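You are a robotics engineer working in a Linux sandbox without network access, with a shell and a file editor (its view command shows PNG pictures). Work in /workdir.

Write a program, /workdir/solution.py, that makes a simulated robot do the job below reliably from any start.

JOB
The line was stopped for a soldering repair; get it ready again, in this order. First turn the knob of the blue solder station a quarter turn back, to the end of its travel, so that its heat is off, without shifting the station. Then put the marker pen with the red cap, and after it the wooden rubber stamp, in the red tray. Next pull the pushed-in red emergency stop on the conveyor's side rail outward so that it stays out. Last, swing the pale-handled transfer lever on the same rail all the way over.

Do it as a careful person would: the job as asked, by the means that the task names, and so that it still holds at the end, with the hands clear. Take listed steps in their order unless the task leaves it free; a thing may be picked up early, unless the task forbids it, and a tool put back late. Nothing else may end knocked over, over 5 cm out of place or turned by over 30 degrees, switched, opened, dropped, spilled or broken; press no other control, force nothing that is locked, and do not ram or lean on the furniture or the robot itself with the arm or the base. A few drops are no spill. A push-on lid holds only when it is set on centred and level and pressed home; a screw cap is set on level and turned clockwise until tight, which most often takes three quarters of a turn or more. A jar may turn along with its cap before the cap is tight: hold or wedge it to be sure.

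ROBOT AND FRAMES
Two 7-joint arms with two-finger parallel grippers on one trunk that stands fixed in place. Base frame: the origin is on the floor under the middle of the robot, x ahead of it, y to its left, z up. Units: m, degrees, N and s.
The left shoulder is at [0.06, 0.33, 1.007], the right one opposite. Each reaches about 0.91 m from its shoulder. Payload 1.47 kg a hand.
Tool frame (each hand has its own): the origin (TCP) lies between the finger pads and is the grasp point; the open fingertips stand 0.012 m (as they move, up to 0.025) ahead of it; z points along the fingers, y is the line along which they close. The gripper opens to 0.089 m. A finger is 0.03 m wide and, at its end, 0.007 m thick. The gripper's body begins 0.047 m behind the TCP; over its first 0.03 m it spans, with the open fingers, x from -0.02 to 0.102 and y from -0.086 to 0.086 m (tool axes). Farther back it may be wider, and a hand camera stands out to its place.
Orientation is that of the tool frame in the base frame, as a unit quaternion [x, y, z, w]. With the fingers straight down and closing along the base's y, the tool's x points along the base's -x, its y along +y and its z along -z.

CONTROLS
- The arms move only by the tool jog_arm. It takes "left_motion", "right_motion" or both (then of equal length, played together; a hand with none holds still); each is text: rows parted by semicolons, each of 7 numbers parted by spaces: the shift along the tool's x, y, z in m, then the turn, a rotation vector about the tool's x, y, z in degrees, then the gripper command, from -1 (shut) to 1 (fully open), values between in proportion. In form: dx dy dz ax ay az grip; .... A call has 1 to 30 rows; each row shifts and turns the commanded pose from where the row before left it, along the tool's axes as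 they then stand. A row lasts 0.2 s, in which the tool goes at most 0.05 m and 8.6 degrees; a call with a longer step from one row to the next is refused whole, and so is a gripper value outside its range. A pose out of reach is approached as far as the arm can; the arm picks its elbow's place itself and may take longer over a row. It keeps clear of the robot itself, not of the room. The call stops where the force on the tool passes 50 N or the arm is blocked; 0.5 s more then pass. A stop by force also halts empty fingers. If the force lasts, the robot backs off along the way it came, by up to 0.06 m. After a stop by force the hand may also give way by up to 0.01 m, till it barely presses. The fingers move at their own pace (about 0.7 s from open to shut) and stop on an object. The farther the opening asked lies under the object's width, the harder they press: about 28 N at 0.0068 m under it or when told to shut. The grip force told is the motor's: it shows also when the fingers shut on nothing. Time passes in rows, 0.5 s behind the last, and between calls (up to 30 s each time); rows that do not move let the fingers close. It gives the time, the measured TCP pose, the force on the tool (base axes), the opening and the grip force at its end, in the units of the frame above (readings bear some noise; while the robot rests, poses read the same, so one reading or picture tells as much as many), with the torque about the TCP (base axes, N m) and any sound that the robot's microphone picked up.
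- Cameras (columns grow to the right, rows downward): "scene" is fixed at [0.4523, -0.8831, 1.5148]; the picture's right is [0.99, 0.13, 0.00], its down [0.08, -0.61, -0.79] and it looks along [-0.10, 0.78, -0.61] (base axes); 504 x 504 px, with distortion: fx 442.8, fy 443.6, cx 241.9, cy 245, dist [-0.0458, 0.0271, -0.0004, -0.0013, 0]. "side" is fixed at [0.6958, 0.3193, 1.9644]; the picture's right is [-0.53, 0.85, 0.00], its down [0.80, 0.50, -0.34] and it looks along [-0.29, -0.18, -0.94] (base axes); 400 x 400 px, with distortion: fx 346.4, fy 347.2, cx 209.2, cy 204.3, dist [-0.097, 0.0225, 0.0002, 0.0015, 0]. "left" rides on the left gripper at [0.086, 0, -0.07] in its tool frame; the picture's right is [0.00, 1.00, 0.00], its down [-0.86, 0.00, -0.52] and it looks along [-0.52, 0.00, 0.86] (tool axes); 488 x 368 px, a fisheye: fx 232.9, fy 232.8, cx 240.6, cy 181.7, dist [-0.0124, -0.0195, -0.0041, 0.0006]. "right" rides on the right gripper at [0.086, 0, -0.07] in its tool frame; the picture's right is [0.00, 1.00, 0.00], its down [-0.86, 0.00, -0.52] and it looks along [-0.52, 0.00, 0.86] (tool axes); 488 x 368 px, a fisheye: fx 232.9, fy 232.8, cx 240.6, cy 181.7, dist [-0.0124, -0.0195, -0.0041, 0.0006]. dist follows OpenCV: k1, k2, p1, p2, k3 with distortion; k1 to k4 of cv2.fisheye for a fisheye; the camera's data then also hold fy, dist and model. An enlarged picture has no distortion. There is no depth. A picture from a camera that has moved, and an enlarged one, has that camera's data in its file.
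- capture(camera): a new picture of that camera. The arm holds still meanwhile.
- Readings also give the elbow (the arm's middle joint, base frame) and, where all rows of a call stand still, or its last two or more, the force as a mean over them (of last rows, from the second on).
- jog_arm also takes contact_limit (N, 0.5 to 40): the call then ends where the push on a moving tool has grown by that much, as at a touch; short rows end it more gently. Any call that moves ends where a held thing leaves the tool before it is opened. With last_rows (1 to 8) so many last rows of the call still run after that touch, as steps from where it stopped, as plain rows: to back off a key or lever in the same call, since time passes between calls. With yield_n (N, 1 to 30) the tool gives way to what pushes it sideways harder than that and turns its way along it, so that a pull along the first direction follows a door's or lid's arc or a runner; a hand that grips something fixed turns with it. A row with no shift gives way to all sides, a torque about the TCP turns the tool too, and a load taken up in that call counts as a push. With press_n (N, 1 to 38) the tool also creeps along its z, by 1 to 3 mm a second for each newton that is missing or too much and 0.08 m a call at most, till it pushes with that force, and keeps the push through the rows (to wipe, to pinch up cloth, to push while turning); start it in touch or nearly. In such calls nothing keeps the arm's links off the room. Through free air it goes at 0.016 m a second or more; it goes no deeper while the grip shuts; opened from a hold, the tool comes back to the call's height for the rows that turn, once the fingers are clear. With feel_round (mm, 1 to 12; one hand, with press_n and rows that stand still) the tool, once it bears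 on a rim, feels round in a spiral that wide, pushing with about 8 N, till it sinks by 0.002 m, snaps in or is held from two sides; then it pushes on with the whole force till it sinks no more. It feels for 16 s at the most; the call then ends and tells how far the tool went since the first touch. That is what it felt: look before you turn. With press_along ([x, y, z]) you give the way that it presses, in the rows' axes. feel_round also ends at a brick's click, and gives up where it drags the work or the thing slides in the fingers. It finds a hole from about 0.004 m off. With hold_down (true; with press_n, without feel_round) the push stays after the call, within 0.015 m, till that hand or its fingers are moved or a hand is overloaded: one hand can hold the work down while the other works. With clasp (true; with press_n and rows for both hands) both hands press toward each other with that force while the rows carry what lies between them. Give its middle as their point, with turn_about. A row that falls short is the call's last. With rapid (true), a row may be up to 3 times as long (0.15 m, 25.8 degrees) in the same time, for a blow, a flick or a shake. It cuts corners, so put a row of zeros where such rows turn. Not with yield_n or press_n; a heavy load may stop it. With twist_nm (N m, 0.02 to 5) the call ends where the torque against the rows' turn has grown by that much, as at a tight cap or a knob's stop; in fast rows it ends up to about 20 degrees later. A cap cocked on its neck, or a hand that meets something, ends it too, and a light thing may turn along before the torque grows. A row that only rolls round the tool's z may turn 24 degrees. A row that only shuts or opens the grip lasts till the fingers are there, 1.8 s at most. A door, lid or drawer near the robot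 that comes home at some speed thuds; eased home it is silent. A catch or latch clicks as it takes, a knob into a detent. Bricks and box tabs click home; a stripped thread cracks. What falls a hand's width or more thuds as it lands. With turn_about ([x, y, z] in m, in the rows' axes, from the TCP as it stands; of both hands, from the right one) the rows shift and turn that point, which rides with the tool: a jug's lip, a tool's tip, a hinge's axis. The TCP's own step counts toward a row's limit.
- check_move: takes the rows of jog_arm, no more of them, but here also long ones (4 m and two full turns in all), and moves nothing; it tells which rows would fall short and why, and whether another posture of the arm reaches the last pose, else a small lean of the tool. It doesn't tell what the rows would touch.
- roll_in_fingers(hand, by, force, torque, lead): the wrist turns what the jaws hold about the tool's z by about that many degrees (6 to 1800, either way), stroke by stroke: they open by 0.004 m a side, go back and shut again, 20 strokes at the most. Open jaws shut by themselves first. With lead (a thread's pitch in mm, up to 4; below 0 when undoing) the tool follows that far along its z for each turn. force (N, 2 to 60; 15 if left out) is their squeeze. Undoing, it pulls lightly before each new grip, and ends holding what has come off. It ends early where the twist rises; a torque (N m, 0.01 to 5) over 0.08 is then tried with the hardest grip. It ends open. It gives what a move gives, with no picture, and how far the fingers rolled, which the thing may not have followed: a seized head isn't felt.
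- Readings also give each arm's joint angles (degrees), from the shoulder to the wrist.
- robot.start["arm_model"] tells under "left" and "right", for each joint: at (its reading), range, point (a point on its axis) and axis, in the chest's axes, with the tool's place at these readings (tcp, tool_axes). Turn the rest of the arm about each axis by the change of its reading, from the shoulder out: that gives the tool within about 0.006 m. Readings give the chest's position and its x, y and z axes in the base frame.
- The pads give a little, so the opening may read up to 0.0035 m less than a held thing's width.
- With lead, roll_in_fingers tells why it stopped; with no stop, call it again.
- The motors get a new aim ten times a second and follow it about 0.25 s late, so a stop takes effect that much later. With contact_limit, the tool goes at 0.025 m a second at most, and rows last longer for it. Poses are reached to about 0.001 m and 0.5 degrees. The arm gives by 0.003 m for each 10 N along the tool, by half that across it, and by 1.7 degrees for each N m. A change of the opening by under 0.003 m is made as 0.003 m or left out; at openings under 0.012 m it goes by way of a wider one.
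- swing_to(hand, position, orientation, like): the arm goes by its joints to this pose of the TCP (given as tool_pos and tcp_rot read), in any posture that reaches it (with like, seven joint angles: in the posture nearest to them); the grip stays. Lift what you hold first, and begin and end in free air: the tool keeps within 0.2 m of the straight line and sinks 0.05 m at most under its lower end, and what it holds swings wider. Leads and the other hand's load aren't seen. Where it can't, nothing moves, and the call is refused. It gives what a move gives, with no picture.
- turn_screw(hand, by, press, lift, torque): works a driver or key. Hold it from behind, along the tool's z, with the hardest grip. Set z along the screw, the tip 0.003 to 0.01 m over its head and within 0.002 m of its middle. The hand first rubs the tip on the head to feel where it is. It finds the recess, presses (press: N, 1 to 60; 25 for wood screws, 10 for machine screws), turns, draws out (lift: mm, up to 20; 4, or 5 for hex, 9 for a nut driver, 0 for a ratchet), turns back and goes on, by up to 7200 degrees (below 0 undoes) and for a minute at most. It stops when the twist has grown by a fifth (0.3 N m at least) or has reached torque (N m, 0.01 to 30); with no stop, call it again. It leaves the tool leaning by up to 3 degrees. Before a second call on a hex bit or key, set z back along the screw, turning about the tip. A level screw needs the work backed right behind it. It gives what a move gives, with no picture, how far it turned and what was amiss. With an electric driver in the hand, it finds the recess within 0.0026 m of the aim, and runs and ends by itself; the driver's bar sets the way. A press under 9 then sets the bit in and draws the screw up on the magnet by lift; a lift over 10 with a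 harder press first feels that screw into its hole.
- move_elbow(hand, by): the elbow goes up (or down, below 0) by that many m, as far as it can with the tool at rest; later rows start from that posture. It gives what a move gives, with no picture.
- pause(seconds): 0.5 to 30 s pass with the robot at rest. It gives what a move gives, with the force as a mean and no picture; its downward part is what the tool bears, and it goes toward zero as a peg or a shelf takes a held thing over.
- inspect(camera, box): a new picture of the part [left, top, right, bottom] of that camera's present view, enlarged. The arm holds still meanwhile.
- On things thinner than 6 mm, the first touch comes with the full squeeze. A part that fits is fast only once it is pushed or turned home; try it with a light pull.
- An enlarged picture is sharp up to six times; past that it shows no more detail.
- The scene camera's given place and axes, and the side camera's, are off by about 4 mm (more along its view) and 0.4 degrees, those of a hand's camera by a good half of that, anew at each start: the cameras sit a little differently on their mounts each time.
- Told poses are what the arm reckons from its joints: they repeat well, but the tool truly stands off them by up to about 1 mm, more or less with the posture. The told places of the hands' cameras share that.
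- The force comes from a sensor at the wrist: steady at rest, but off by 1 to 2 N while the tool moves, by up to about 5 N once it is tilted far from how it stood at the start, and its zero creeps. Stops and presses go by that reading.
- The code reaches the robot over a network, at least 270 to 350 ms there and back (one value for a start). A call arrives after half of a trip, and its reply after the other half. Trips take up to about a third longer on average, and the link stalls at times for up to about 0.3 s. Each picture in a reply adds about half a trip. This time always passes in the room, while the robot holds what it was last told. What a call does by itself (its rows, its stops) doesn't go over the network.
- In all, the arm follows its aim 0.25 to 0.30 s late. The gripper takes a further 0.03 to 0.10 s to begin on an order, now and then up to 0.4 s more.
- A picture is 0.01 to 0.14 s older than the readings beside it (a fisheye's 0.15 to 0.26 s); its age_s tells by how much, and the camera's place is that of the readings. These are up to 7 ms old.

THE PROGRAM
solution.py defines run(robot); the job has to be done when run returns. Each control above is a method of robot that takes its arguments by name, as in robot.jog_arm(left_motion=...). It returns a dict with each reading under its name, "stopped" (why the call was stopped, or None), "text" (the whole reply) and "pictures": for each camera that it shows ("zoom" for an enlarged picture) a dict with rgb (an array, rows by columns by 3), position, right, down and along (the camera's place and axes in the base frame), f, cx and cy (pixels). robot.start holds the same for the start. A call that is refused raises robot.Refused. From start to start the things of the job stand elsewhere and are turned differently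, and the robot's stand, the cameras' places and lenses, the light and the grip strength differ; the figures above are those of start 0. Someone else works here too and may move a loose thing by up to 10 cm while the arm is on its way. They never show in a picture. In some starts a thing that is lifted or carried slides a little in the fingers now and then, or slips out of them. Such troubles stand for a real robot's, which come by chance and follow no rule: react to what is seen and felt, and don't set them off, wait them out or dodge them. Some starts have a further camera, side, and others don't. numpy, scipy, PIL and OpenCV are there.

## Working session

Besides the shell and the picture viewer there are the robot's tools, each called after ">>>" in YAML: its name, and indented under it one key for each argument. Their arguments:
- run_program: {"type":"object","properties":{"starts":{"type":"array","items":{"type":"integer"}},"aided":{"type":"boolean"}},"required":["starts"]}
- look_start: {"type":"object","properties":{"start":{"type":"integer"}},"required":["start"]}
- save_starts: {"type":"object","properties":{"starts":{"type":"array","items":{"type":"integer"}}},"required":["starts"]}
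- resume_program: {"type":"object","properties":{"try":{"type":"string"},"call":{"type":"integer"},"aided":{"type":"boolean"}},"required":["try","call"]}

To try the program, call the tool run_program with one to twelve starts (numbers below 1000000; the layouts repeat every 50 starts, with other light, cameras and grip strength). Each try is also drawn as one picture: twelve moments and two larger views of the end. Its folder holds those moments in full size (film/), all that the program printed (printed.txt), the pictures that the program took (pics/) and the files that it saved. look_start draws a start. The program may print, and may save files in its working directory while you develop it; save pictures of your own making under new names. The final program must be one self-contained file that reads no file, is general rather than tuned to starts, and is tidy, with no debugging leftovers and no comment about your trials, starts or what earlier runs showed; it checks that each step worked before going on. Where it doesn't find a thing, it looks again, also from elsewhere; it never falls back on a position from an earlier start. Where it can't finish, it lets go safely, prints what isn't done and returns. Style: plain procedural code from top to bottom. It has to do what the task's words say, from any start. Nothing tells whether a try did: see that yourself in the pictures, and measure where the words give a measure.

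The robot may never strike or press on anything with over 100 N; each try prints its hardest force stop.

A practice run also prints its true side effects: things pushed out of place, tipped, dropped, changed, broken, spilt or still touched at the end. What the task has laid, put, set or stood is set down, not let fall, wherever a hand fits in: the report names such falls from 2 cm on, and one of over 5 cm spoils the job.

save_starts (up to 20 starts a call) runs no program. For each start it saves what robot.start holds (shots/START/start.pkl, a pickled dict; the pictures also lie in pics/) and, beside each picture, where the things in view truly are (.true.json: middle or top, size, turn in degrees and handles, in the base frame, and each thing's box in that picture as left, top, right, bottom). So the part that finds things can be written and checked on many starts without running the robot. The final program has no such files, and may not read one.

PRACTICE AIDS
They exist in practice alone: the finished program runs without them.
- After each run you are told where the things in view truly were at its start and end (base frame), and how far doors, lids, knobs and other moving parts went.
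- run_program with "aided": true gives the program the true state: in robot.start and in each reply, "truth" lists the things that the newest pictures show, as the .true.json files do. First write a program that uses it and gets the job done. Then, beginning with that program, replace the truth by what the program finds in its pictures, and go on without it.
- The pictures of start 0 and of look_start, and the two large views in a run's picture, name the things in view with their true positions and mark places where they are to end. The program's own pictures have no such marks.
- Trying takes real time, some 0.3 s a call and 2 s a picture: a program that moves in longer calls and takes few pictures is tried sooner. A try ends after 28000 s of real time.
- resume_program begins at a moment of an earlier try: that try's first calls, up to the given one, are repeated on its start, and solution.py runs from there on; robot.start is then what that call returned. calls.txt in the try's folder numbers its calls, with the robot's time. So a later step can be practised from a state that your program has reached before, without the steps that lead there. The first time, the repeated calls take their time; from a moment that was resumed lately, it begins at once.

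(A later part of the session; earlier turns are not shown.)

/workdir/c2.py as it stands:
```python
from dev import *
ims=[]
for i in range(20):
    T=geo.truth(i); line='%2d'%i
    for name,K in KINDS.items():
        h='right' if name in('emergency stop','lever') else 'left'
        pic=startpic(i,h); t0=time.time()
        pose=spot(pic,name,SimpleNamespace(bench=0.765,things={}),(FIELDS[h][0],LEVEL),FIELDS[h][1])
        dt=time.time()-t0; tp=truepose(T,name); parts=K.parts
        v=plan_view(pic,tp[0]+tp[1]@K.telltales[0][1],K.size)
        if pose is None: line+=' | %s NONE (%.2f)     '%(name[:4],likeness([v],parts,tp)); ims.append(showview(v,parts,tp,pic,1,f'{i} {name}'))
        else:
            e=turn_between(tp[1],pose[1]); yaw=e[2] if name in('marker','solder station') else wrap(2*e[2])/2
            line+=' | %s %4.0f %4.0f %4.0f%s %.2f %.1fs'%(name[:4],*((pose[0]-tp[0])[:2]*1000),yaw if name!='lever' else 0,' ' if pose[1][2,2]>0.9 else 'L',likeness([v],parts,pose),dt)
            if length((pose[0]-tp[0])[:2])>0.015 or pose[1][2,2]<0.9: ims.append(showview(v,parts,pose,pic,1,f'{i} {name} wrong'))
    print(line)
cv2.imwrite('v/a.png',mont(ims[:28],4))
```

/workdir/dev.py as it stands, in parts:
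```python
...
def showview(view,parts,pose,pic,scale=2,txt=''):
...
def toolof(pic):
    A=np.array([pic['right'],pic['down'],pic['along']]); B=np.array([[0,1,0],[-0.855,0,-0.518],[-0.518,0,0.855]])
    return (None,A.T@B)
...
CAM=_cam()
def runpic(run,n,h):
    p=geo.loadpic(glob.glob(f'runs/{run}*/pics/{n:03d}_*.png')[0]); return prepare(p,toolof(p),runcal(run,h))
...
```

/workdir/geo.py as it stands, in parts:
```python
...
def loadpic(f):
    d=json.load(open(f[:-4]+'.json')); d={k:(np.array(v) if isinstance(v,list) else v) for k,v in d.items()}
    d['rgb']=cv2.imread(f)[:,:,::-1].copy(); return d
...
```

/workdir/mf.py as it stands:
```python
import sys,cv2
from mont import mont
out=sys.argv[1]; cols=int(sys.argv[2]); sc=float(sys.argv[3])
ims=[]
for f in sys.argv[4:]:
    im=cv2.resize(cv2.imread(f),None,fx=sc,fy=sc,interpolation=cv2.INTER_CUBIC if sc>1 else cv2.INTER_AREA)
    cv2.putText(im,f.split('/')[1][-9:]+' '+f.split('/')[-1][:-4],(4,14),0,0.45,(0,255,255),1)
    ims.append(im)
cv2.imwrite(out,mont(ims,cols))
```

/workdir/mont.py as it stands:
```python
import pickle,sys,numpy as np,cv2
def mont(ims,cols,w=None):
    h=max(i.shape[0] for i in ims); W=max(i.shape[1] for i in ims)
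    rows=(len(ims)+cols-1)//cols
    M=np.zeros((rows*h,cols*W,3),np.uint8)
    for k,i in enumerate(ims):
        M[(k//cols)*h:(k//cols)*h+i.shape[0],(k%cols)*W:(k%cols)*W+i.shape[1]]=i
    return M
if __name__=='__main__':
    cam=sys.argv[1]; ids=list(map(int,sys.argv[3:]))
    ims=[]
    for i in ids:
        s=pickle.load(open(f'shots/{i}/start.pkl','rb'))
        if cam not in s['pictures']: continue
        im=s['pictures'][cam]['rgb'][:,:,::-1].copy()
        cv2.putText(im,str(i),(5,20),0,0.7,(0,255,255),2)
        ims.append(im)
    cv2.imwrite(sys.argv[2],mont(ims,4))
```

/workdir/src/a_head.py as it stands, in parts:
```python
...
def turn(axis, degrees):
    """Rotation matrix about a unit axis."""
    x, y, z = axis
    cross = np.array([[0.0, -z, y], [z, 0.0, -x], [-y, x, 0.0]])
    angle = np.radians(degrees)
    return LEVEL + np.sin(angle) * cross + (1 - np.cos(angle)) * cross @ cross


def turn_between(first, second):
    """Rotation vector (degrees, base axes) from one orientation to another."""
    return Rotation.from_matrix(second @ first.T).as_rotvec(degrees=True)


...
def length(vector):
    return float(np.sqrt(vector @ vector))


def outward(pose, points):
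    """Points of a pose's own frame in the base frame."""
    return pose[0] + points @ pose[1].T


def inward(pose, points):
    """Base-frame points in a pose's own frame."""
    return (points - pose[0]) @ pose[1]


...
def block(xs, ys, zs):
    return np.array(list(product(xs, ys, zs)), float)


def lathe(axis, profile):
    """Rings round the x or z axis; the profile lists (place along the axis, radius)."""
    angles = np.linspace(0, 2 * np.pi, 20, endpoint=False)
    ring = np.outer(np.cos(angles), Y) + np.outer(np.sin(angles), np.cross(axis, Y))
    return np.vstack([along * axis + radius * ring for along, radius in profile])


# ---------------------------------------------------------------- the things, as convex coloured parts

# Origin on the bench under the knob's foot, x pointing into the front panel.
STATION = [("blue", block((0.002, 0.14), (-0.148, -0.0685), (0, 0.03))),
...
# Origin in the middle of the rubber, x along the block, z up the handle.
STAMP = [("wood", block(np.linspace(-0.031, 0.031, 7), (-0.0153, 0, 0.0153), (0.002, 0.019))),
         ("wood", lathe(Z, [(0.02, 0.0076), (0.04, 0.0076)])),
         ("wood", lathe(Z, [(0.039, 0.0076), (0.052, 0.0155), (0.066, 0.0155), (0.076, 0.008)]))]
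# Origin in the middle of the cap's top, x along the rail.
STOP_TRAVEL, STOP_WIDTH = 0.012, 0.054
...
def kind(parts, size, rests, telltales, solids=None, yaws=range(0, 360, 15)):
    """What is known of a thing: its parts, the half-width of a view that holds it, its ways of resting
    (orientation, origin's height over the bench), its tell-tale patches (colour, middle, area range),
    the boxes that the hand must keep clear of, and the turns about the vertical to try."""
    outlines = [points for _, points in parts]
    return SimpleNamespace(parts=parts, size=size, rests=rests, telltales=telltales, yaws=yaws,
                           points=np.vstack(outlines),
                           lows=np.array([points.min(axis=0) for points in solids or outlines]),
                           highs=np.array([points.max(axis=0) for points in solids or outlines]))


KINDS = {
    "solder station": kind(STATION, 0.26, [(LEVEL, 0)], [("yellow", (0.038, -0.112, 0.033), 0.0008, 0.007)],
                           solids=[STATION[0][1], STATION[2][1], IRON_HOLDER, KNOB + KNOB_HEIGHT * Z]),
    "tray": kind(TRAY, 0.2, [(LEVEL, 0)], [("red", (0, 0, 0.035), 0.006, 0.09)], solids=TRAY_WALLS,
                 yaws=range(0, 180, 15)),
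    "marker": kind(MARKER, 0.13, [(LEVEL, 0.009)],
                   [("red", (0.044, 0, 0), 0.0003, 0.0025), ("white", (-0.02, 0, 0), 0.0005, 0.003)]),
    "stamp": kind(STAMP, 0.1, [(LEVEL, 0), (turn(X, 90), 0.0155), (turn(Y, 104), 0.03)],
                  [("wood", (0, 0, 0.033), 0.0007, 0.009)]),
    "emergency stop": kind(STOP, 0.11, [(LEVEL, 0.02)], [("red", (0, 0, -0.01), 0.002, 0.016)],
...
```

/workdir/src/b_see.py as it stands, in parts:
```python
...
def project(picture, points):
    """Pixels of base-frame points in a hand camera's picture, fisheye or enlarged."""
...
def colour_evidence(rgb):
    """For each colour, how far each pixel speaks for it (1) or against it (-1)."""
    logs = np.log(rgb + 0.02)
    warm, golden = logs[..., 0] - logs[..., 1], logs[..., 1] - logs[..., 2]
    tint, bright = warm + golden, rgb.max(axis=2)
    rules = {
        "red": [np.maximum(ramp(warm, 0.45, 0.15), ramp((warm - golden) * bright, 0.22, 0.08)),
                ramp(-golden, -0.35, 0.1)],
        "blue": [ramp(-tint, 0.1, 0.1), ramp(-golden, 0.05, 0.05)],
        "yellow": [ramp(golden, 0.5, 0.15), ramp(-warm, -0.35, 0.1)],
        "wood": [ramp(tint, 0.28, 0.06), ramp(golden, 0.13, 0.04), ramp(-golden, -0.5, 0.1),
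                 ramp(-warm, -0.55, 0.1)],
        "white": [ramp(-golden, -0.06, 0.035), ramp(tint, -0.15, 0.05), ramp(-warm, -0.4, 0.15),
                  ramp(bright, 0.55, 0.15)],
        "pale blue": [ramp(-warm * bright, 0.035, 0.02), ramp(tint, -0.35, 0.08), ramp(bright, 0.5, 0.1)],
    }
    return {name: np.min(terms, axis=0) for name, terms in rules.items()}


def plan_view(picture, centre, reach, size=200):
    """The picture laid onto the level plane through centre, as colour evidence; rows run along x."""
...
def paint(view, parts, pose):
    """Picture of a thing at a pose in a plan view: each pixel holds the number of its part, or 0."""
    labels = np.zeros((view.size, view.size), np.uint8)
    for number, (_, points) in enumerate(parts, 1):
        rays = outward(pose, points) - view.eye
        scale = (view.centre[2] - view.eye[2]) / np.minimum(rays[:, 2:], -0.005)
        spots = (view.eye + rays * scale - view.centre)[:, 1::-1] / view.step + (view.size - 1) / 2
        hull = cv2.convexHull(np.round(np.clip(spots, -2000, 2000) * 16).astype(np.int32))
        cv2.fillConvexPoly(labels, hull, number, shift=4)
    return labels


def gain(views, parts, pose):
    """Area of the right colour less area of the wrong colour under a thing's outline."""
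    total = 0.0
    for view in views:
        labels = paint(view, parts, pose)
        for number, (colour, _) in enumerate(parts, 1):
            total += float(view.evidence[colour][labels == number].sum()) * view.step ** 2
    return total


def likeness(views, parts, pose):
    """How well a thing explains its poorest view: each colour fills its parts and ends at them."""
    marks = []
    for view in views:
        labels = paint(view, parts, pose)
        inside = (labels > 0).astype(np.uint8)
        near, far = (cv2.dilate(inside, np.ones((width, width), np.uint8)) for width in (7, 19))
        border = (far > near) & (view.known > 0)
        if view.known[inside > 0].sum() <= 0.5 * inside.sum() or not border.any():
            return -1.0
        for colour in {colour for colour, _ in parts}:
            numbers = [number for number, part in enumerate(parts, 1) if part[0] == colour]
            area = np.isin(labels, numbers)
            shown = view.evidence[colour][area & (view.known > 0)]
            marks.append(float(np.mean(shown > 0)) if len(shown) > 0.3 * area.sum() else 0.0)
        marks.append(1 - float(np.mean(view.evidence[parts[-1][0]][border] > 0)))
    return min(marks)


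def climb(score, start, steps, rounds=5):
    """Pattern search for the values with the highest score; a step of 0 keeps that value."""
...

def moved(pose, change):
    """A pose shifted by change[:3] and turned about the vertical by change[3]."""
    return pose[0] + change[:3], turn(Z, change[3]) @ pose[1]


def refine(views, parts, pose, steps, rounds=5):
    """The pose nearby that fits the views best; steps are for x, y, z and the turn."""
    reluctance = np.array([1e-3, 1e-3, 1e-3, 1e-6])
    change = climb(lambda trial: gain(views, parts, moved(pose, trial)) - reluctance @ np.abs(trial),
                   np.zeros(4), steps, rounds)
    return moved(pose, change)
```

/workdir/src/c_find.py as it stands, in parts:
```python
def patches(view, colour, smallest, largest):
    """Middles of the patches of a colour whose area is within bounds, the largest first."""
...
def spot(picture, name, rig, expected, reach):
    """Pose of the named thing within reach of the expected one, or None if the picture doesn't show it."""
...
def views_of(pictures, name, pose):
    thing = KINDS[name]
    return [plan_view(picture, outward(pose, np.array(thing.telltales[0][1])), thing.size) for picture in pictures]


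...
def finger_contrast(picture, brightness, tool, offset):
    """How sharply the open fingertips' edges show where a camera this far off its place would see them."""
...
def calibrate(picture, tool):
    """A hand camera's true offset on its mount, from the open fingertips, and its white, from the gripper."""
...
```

```bash
cd /workdir && python mf.py v/a.png 3 1.2 runs/007_start0/pics/0{59,62,64,69,73,76}_left.png
```

```text
(no output)
```

View /workdir/v/a.png

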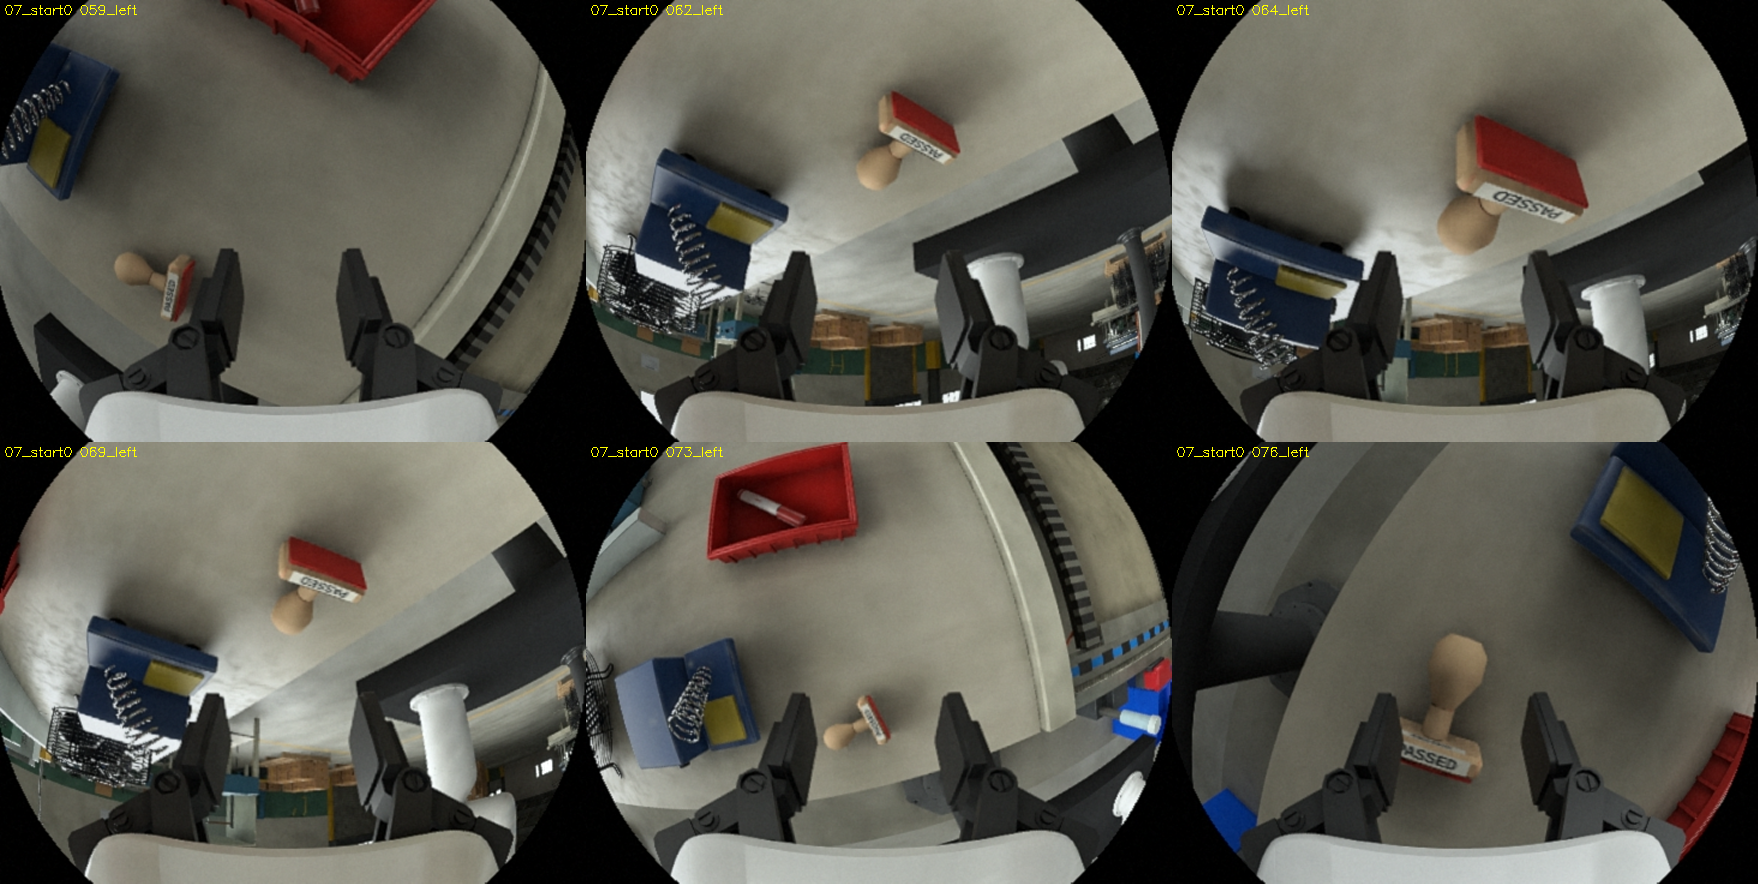

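```bash
cd /workdir && ls runs/007_start0; cat > s3.py <<'E'
from dev import *
R=turn(Z,12)@turn(X,-90)
c=np.array([0.476,0.246,0.781])
ims=[]
for n in (62,64,76,59):
    p=runpic('007_start0',n,'left')
    pose=(c-R@(0.038*Z),R)
    im=cv2.resize(p['rgb'][:,:,::-1],None,fx=5,fy=5,interpolation=cv2.INTER_CUBIC)
    for _,pts in STAMP:
        px=(np.stack(project(p,outward(pose,pts)),-1)+0.5)*5
        cv2.polylines(im,[cv2.convexHull(np.round(px).astype(np.int32))],True,(0,255,0),1)
    m=((np.array(project(p,c))+0.5)*5).astype(int)
    ims.append(im[m[1]-350:m[1]+350,m[0]-400:m[0]+400])
cv2.imwrite('v/a.png',mont(ims,2))
E
python s3.py
```

```text
calls.txt
film
film.png
pics
printed.txt
solution.py
```

View /workdir/v/a.png

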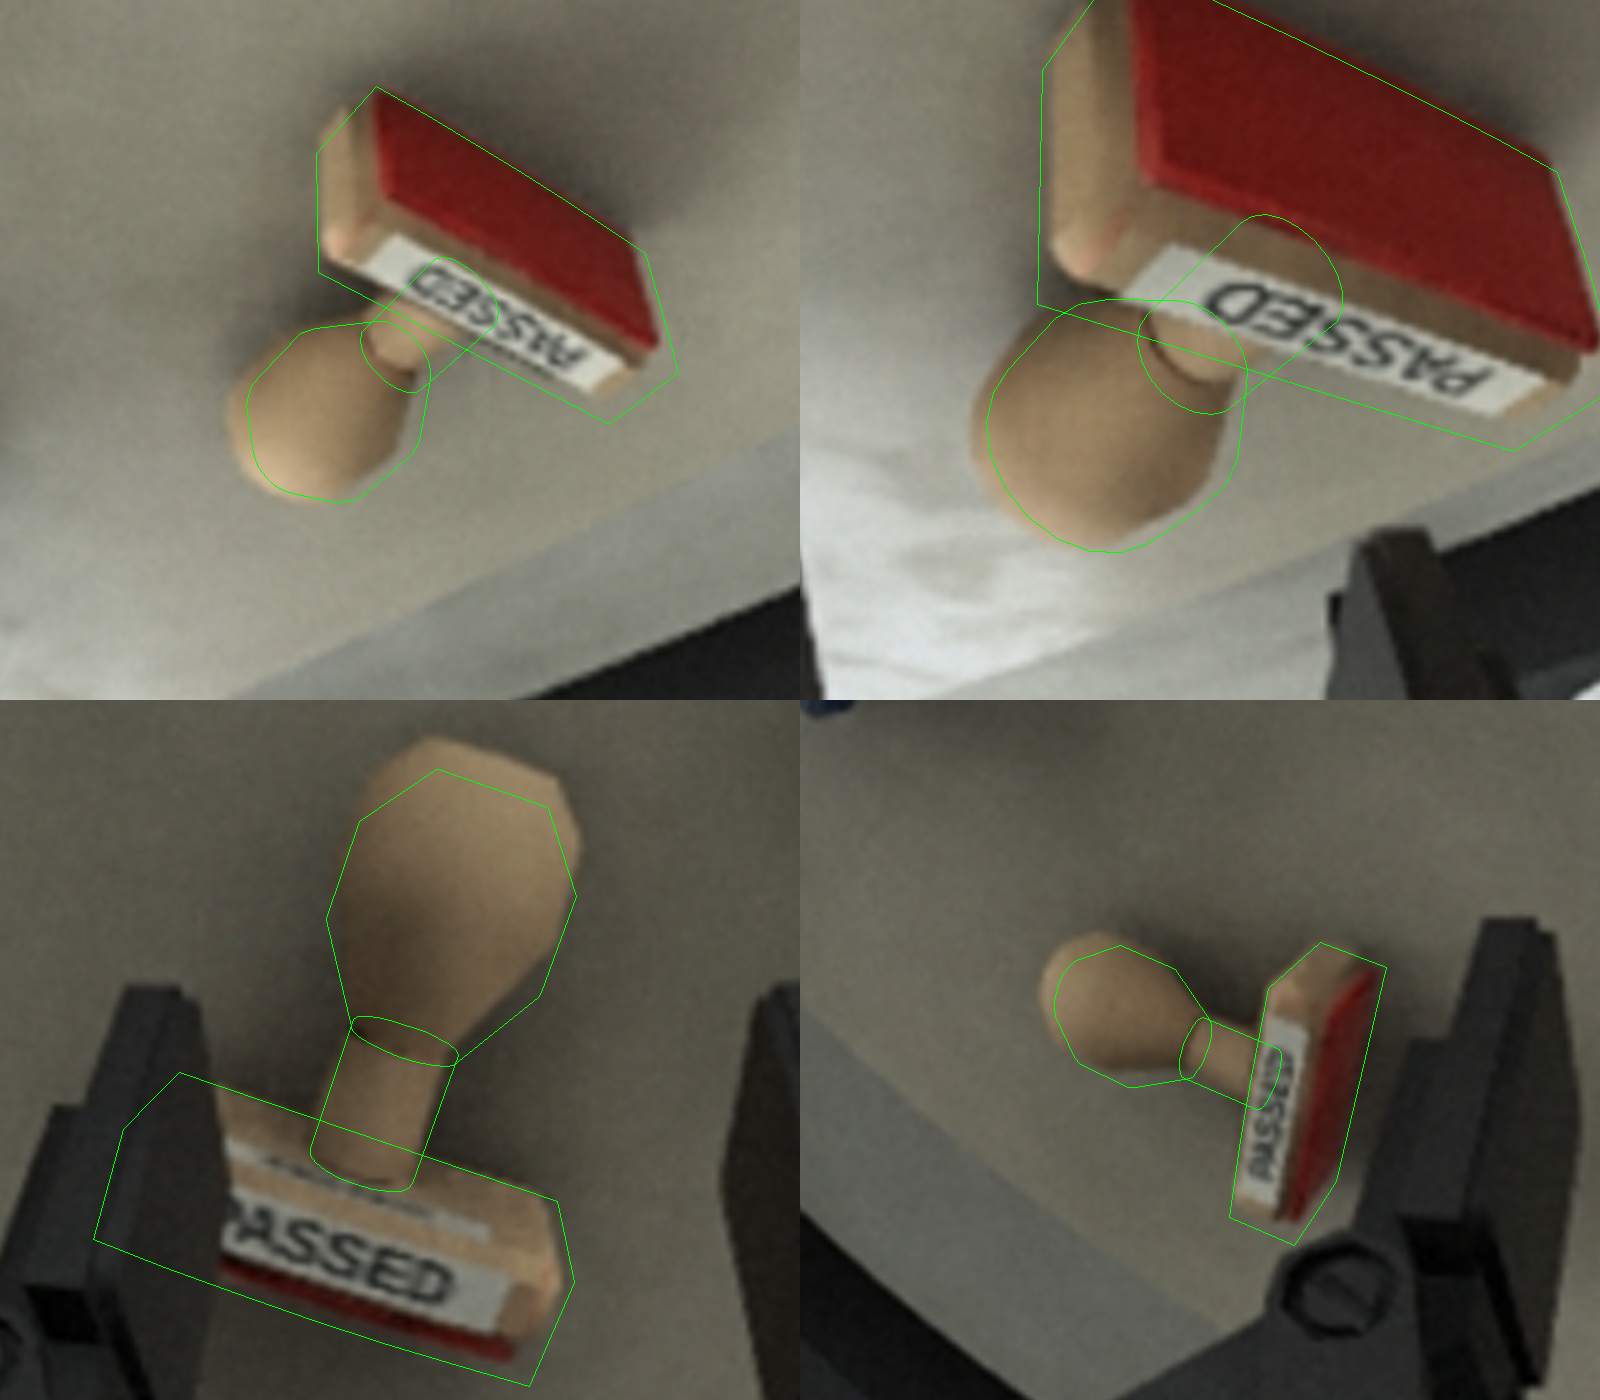

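```bash
cd /workdir && python - <<'E'
def sub(f,a,b):
    s=open(f).read(); assert s.count(a)==1,(f,a,s.count(a)); open(f,'w').write(s.replace(a,b))
sub('src/a_head.py','''STAMP = [("wood", block(np.linspace(-0.031, 0.031, 7), (-0.0153, 0, 0.0153), (0.002, 0.019))),
         ("wood", lathe(Z, [(0.02, 0.0076), (0.04, 0.0076)])),
         ("wood", lathe(Z, [(0.039, 0.0076), (0.052, 0.0155), (0.066, 0.0155), (0.076, 0.008)]))]
''','''STAMP = [("wood", block(np.linspace(-0.0302, 0.0302, 7), (-0.015, 0, 0.015), (0.003, 0.02))),
         ("wood", lathe(Z, [(0.02, 0.0076), (0.04, 0.0076)])),
         ("wood", lathe(Z, [(0.039, 0.0076), (0.054, 0.0155), (0.066, 0.0155), (0.076, 0.008)])),
         ("label", block((-0.0235, 0.0235), (-0.0153,), (0.008, 0.018)), -Y),
         ("rubber", block((-0.0285, 0.0285), (-0.0138, 0.0138), (0.003, 0)), -Z)]
''')
sub('src/a_head.py','''# ---------------------------------------------------------------- the things, as convex coloured parts
''','''# ---------------------------------------------------------------- the things, as convex coloured parts
# A part is (colour, points); a flat one also gives the side from which it can be seen.
''')
sub('src/a_head.py','outlines = [points for _, points in parts]','outlines = [part[1] for part in parts]')
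sub('src/a_head.py','''    "stamp": kind(STAMP, 0.1, [(LEVEL, 0), (turn(X, 90), 0.0155), (turn(Y, 104), 0.03)],
''','''    "stamp": kind(STAMP, 0.1, [(LEVEL, 0), (turn(X, 90), 0.0155), (turn(X, -90), 0.0155),
                               (turn(Y, 104), 0.03), (turn(Y, -104), 0.03)],
''')
sub('src/b_see.py','''    return {name: np.min(terms, axis=0) for name, terms in rules.items()}
''','''    evidence = {name: np.min(terms, axis=0) for name, terms in rules.items()}
    return {**evidence, "label": np.minimum(0, -evidence["wood"]), "rubber": np.minimum(0, evidence["red"])}
''')
sub('src/b_see.py','''    for number, (_, points) in enumerate(parts, 1):
        rays''','''    for number, (_, points, *side) in enumerate(parts, 1):
        if side and (inward(pose, view.eye) - points[0]) @ side[0] < 0:
            continue
        rays''')
sub('src/b_see.py','''        for number, (colour, _) in enumerate(parts, 1):
            total += float(view.evidence[colour][labels == number].sum()) * view.step ** 2''','''        for number, part in enumerate(parts, 1):
            total += float(view.evidence[part[0]][labels == number].sum()) * view.step ** 2''')
sub('src/b_see.py','''    marks = []
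''','''    colours, marks = [part[0] for part in parts if len(part) == 2], []
''')
sub('src/b_see.py','for colour in {colour for colour, _ in parts}:','for colour in set(colours):')
sub('src/b_see.py','view.evidence[parts[-1][0]][border]','view.evidence[colours[-1]][border]')
sub('dev.py',"view.evidence[parts[-1][0]]","view.evidence[[p for p in parts if len(p)==2][-1][0]]")
E
cat > s4.py <<'E'
from dev import *
rig=SimpleNamespace(bench=0.7633,things={})
R=turn(Z,12)@turn(X,-90); c=np.array([0.476,0.246,0.781]); tp=(c-R@(0.038*Z),R)
ims=[]
for n in (59,62,64,66,69,73,76):
    p=runpic('007_start0',n,'left'); t=time.time()
    f=spot(p,'stamp',rig,(np.array([0.5,0.2,0.8]),LEVEL),0.22)
    v=views_of([p],'stamp',tp)[0]
    print(n,None if f is None else ((f[0]-tp[0])*1000,turn_between(tp[1],f[1]).round(),likeness([v],STAMP,f)),likeness([v],STAMP,tp),time.time()-t)
    ims.append(showview(v,STAMP,f,p,2,str(n)))
cv2.imwrite('v/a.png',mont(ims,2))
for run in ('007_start0','007_start4','007_start6'):
  for f in sorted(glob.glob(f'runs/{run}/pics/*_left.png'))[:3]:
    p=geo.loadpic(f); R=toolof(p)[1]; T=(p['position']-R@CAM,R)
    b=cv2.GaussianBlur(p['rgb'].astype(np.float32).max(axis=2),(0,0),0.8); c=calibrate(p,T)
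    print(f,c.offset*1000,finger_contrast(p,b,T,c.offset),c.white)
E
python s4.py; python c2.py | cut -c1-140 | awk -F'|' '{print $1 $5}'
```

```text
59 (array([-8.5815, 66.5589, 12.3   ]), array([ 114.,   56., -127.]), 0.5750690819772797) 0.8160299003322259 0.19617867469787598
62 (array([23.9736, 11.7992, -2.2   ]), array([ 0.,  0., 23.]), 0.725023786869648) 0.7671831545490664 0.21459388732910156
64 (array([ 0.7997,  0.4805, -2.2   ]), array([ 0.,  0., -0.]), 0.8789898281304805) 0.7545395590142672 0.2495875358581543
66 (array([19.3447,  8.2611, -2.2   ]), array([ 0.,  0., 18.]), 0.7360308285163777) 0.7345855451204574 0.2242286205291748
69 (array([ 1.4971,  0.8542, -2.2   ]), array([-37., 176.,   0.]), 0.6824854899283032) 0.7470588235294118 0.24309206008911133
73 None 0.7435246317927883 0.19189143180847168
76 (array([ 0.366 , -1.1786, -2.2   ]), array([0., 0., 1.]), 0.8397991784573254) 0.8293755496921724 0.17714357376098633
runs/007_start0/pics/000_left.png [-0.1875 -0.875   2.625 ] 129.19589614868164 [0.9716 1.     0.9787]
runs/007_start0/pics/005_left.png [-0.125  -0.9375  2.5625] 90.86618423461914 [0.9735 1.     0.9669]
runs/007_start0/pics/029_left.png [-0.375  -0.8125  2.5   ] 105.22365951538086 [0.9747 1.     0.9596]
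runs/007_start4/pics/000_left.png [ 3.4375 -1.     -0.375 ] 203.83013153076172 [0.9878 1.     0.9512]
runs/007_start4/pics/005_left.png [ 3.625  -1.     -0.4375] 138.37064743041992 [0.9928 1.     0.9281]
runs/007_start4/pics/029_left.png [ 3.75  -1.    -1.125] 173.01776885986328 [0.9952 1.     0.9372]
runs/007_start6/pics/000_left.png [-0.0625  0.5     0.875 ] 179.17266082763672 [1.     0.978  0.9505]
runs/007_start6/pics/005_left.png [-0.25   0.5    1.125] 102.20895004272461 [1.     0.9684 0.9304]
runs/007_start6/pics/029_left.png [-0.0625  0.5     0.875 ] 137.55355072021484 [1.     0.9707 0.9366]
 0  stam   -2   -0    0  0.95 0.2s 
 1  stam   -1   -1   -4  0.83 0.2s 
 2  stam   -1   -2   -2  0.91 0.2s 
 3  stam   -3   -3    1  0.91 0.2s 
 4  stam    1   -2    8  0.88 0.2s 
 5  stam   -1    1    4  0.93 0.2s 
 6  stam   -2    0    9  0.90 0.2s 
 7  stam   -1   -1   -2  0.91 0.2s 
 8  stam   -1   -1  -13  0.77 0.2s 
 9  stam   -2   -2    0  0.95 0.2s 
10  stam   -3    0  -17  0.78 0.2s 
11  stam   -2   -1    0  0.92 0.2s 
12  stam   -5    1    1  0.90 0.2s 
13  stam   -2    2    2  0.92 0.2s 
14  stam   -3   -1   -4  0.83 0.2s 
15  stam    0    1    6  0.84 0.4s 
16  stam   -5   -0    7  0.88 0.2s 
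17  stam   -1    1    0  0.95 0.2s 
18  stam   -3   -1    0  0.92 0.2s 
19  stam   -4   -4   -6  0.86 0.2s 
```

View /workdir/v/a.png

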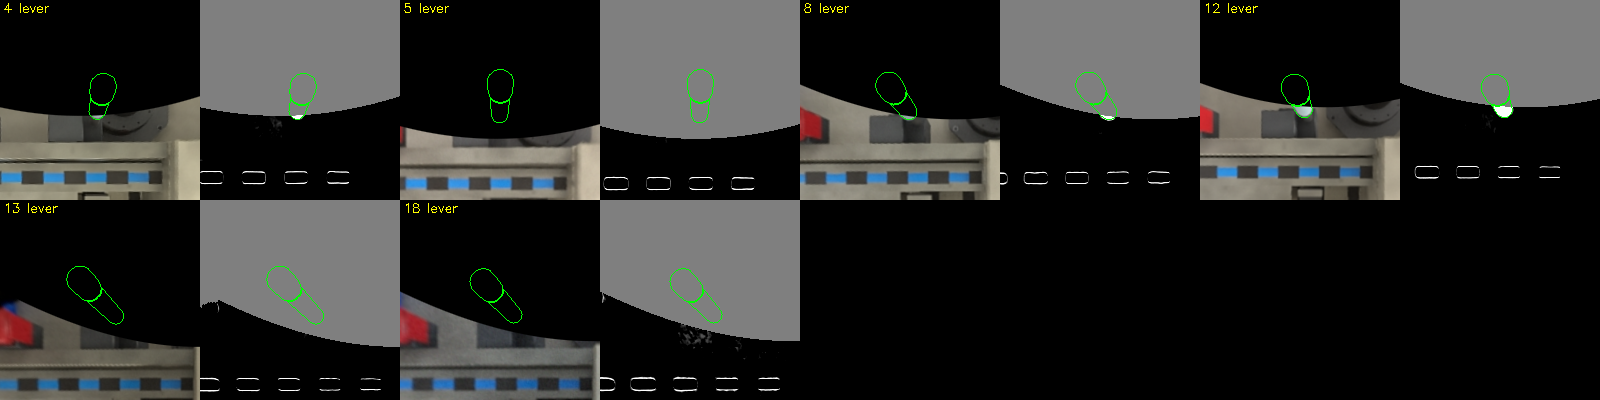

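```bash
cd /workdir && sed -i 's#v/a.png#v/c2.png#' c2.py && sed -i '/^for run in/,$d' s4.py && python s4.py >/dev/null
```

```text
(no output)
```

View /workdir/v/a.png

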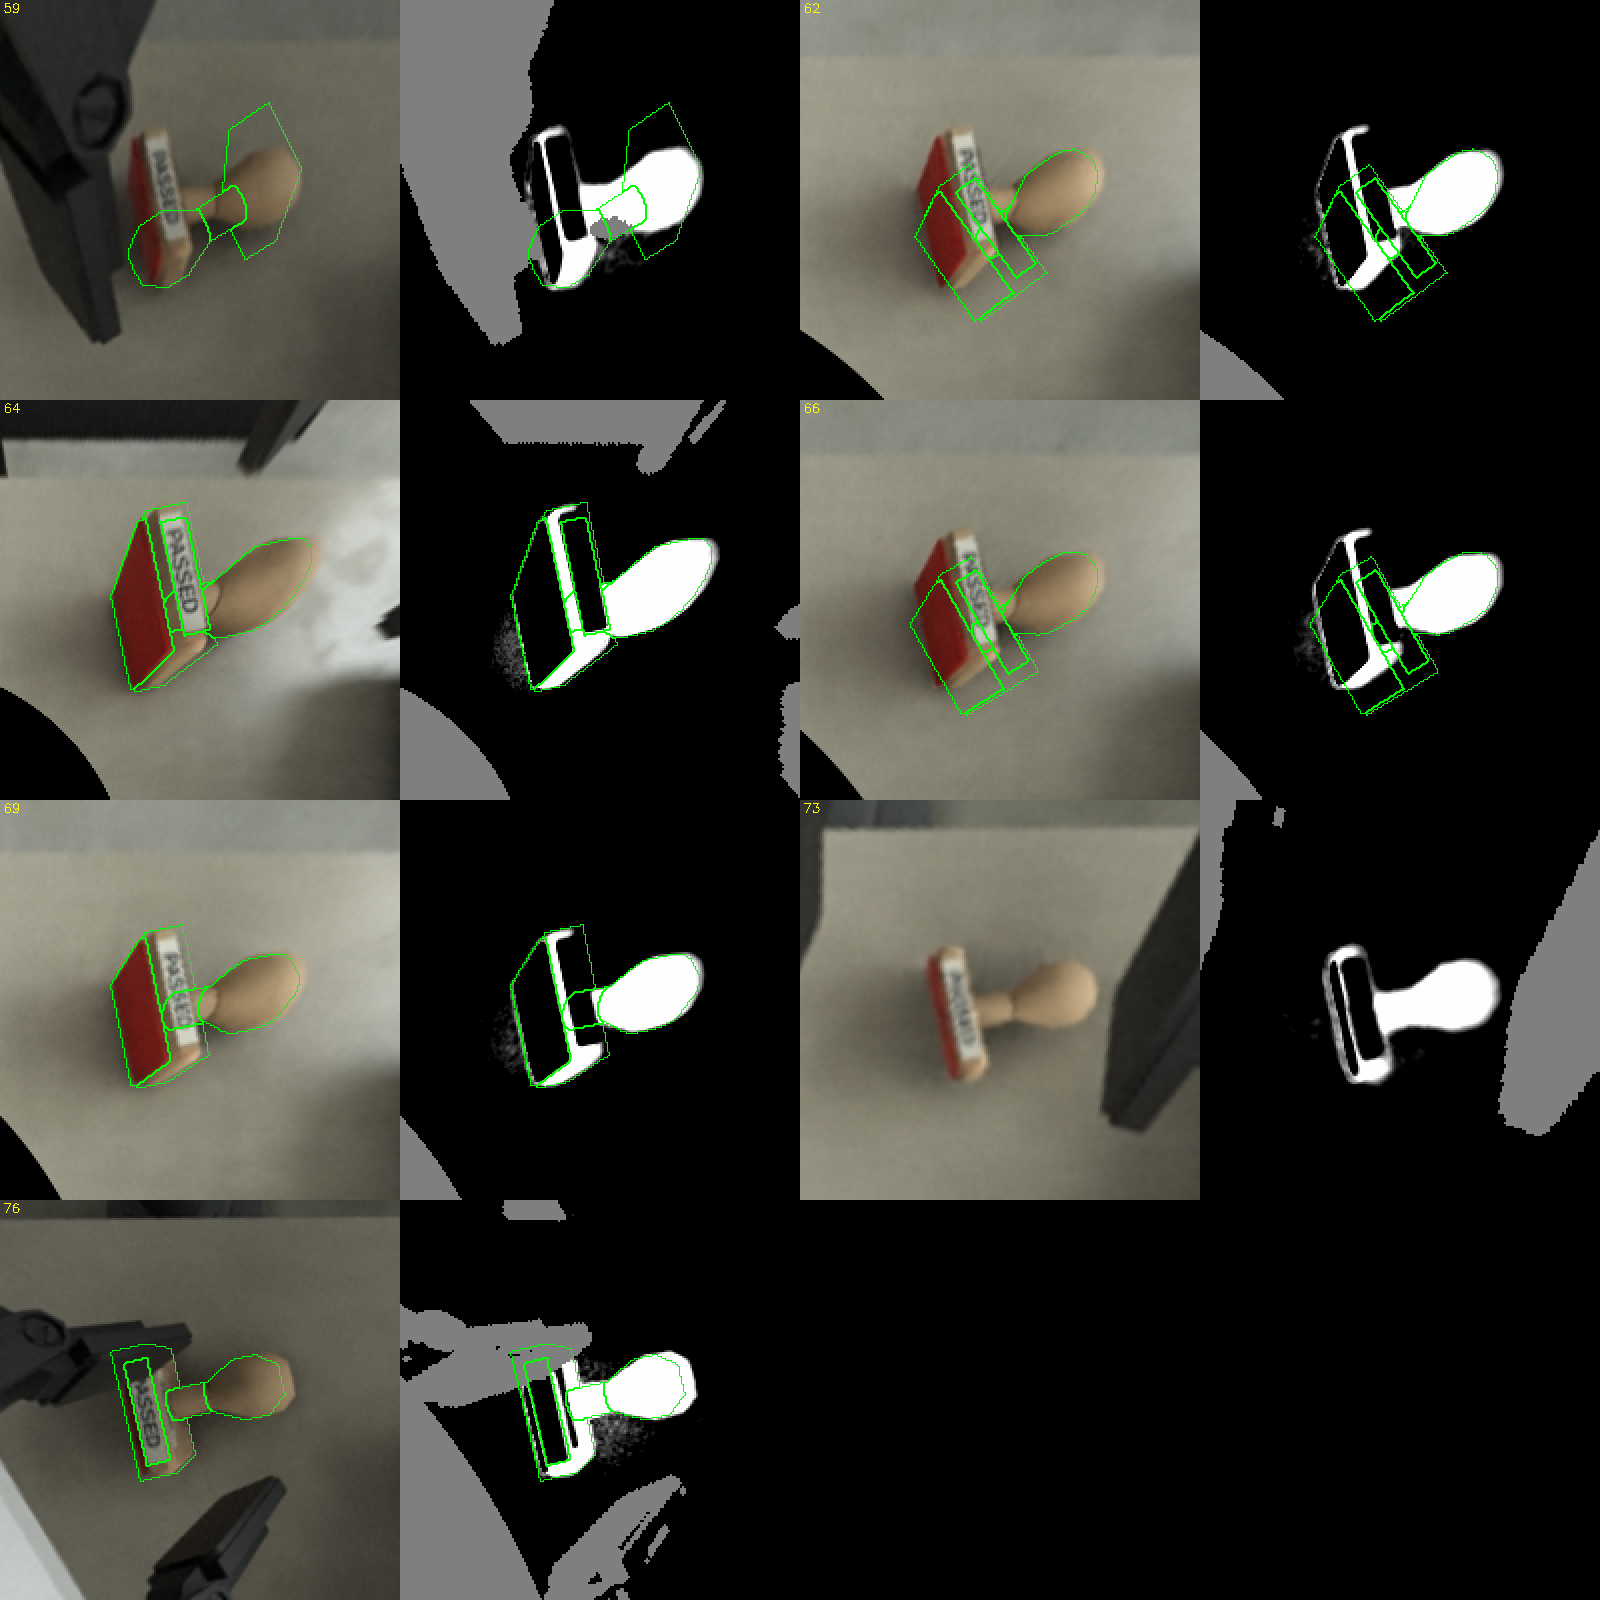

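```bash
cd /workdir && python - <<'E'
def sub(f,a,b):
    s=open(f).read(); assert s.count(a)==1,(f,a,s.count(a)); open(f,'w').write(s.replace(a,b))
sub('src/b_see.py','''def moved(pose, change):
    """A pose shifted by change[:3] and turned about the vertical by change[3]."""
    return pose[0] + change[:3], turn(Z, change[3]) @ pose[1]


def refine(views, parts, pose, steps, rounds=5):
    """The pose nearby that fits the views best; steps are for x, y, z and the turn."""
    reluctance = np.array([1e-3, 1e-3, 1e-3, 1e-6])
    change = climb(lambda trial: gain(views, parts, moved(pose, trial)) - reluctance @ np.abs(trial),
                   np.zeros(4), steps, rounds)
    return moved(pose, change)
''','''def refine(views, parts, pose, steps):
    """The pose nearby that fits the views best; steps are for x, y, z and the turn about the vertical."""
    pivot = outward(pose, np.vstack([part[1] for part in parts]).mean(axis=0))

    def moved(change):
        rotation = turn(Z, change[3])
        return pivot + change[:3] + rotation @ (pose[0] - pivot), rotation @ pose[1]

    reluctance = np.array([1e-3, 1e-3, 1e-3, 1e-6])
    return moved(climb(lambda change: gain(views, parts, moved(change)) - reluctance @ np.abs(change),
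                       np.zeros(4), steps))
''')
sub('src/a_head.py','[("wood", (0, 0, 0.033), 0.0007, 0.009)]),','[("wood", (0, 0, along), 0.0007, 0.009) for along in (0.033, 0.046)]),')
E
python s4.py;  python c2.py | cut -c1-140 | awk -F'|' '{print $1 $4 $5}'
```

```text
59 (array([-8.7015, 66.5704, 12.3   ]), array([ 113.,   57., -127.]), 0.5770058407623732) 0.8160299003322259 0.4570274353027344
62 (array([ 0.2081,  0.5099, -2.2   ]), array([ 0.,  0., -2.]), 0.8635437881873728) 0.7671831545490664 0.4583580493927002
64 (array([ 0.1197,  0.557 , -2.2   ]), array([ 0.,  0., -1.]), 0.875609756097561) 0.7545395590142672 0.776477575302124
66 (array([ 1.215 ,  0.5896, -2.2   ]), array([ 0.,  0., -1.]), 0.8644642100804744) 0.7345855451204574 0.43483805656433105
69 (array([ 1.6747,  0.6999, -2.2   ]), array([ 0.,  0., -0.]), 0.863061491495857) 0.7470588235294118 0.45537281036376953
73 (array([ 3.3123,  1.3474, -2.2   ]), array([0., 0., 0.]), 0.8771929824561403) 0.7435246317927883 0.4178965091705322
76 (array([ 0.1778, -0.9674, -2.2   ]), array([0., 0., 1.]), 0.8398914518317503) 0.8293755496921724 0.3531785011291504
 0  mark   -2   -1    1  0.69 0.3s  stam   -2   -0    2  0.94 0.2s 
 1  mark   -1    1   -0  0.88 0.2s  stam   -1   -1   -6  0.84 0.4s 
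 2  mark   -1   -2   -0  0.92 0.0s  stam   -1   -2   -2  0.91 0.2s 
 3  mark    0   -3    0  0.91 0.0s  stam   -2   -3    1  0.91 0.2s 
 4  mark   -0   -1   -0  0.92 0.0s  stam    1   -2    8  0.88 0.4s 
 5  mark    1    1   -1  0.89 0.0s  stam   -1    1    4  0.93 0.2s 
 6  mark   -1   -1   -0  0.89 0.0s  stam   -2    0    9  0.90 0.2s 
 7  mark    1    1   -1  0.87 0.2s  stam   -1   -1   -2  0.91 0.2s 
 8  mark   -1   -1    0  0.91 0.0s  stam   -1   -1  -13  0.77 0.4s 
 9  mark   -0   -1   -1  0.89 0.0s  stam   -2   -2    0  0.95 0.2s 
10  mark   -2   -1    1  0.92 0.0s  stam   -5    1   -6  0.84 0.4s 
11  mark    1   -1   -0  0.90 0.0s  stam   -2   -1    0  0.92 0.2s 
12  mark   -2   -1   -1  0.93 0.0s  stam   -5    1    1  0.90 0.4s 
13  mark   -1    3   -0  0.93 0.0s  stam   -2    1    2  0.92 0.2s 
14  mark   -1   -2   -1  0.92 0.0s  stam   -3   -1   -3  0.84 0.4s 
15  mark    0    1   -0  0.91 0.0s  stam    1    2    8  0.84 0.9s 
16  mark   -3    3   -1  0.90 0.0s  stam   -6   -1    1  0.88 0.5s 
17  mark    1    1   -1  0.85 0.3s  stam   -1    1    0  0.95 0.2s 
18  mark   -2   -1   -0  0.93 0.0s  stam   -3   -1    1  0.92 0.2s 
19  mark   -3   -3    0  0.89 0.0s  stam   -4   -5   -7  0.86 0.4s 
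```

```bash
cd /workdir && cat > s5.py <<'E'
from dev import *
rig=SimpleNamespace(bench=0.7633,things={})
R=turn(Z,12)@turn(X,-90); c=np.array([0.476,0.246,0.781]); tp=(c-R@(0.038*Z)-0.002*Z,R)
p=runpic('007_start0',59,'left'); thing=KINDS['stamp']
for colour, middle, smallest, largest in thing.telltales:
    wide=plan_view(p,np.array([0.5,0.2,0.7633+middle[2]]),0.22,146)
    for point in patches(wide,colour,smallest,largest):
        views=[plan_view(p,point,0.1)]
        t=refine(views,STAMP,tp,(0.008,0.008,0,8)); print('point',point,'true',gain(views,STAMP,t),t[0]-tp[0],outward(tp,np.array(middle)))
        for rest,lift in thing.rests:
            gs=[(np.array([*(point - r @ middle)[:2], 0.7633 + lift]), r) for r in [turn(Z, yaw) @ rest for yaw in thing.yaws]]
            gs=sorted(gs,key=lambda g:gain(views,STAMP,g))[-3:]
            fs=[refine(views,STAMP,g,(0.008,0.008,0,8)) for g in gs]
            print([(round(gain(views,STAMP,f)*1e6),round(length(turn_between(R,f[1]))),round(likeness(views,STAMP,f),2)) for f in fs])
E
python s5.py
```

```text
point [0.486  0.2612 0.7963] true 0.0014408741531372069 [-0.0005  0.0023  0.    ] [0.477  0.2411 0.779 ]
[(213, 141, 0.53), (147, 117, 0.51), (153, 117, 0.51)]
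[(257, 180, 0.53), (59, 180, 0.5), (69, 180, 0.5)]
[(-32, 171, 0.49), (-27, 168, 0.49), (-29, 172, 0.49)]
[(460, 179, 0.58), (445, 176, 0.57), (466, 179, 0.58)]
[(357, 167, 0.57), (352, 169, 0.57), (356, 168, 0.57)]
point [0.4956 0.2568 0.8093] true 0.0012556804065704343 [-0.0013  0.0018  0.    ] [0.4743 0.2538 0.779 ]
[(188, 144, 0.53), (136, 118, 0.52), (131, 121, 0.51)]
[(221, 180, 0.53), (223, 180, 0.53), (225, 180, 0.53)]
[(-360, 77, 0.43), (-5, 141, 0.51), (-429, 90, 0.42)]
[(-52, 90, 0.71), (405, 179, 0.58), (398, 177, 0.57)]
[(307, 165, 0.58), (219, 93, 0.71), (300, 169, 0.56)]
```

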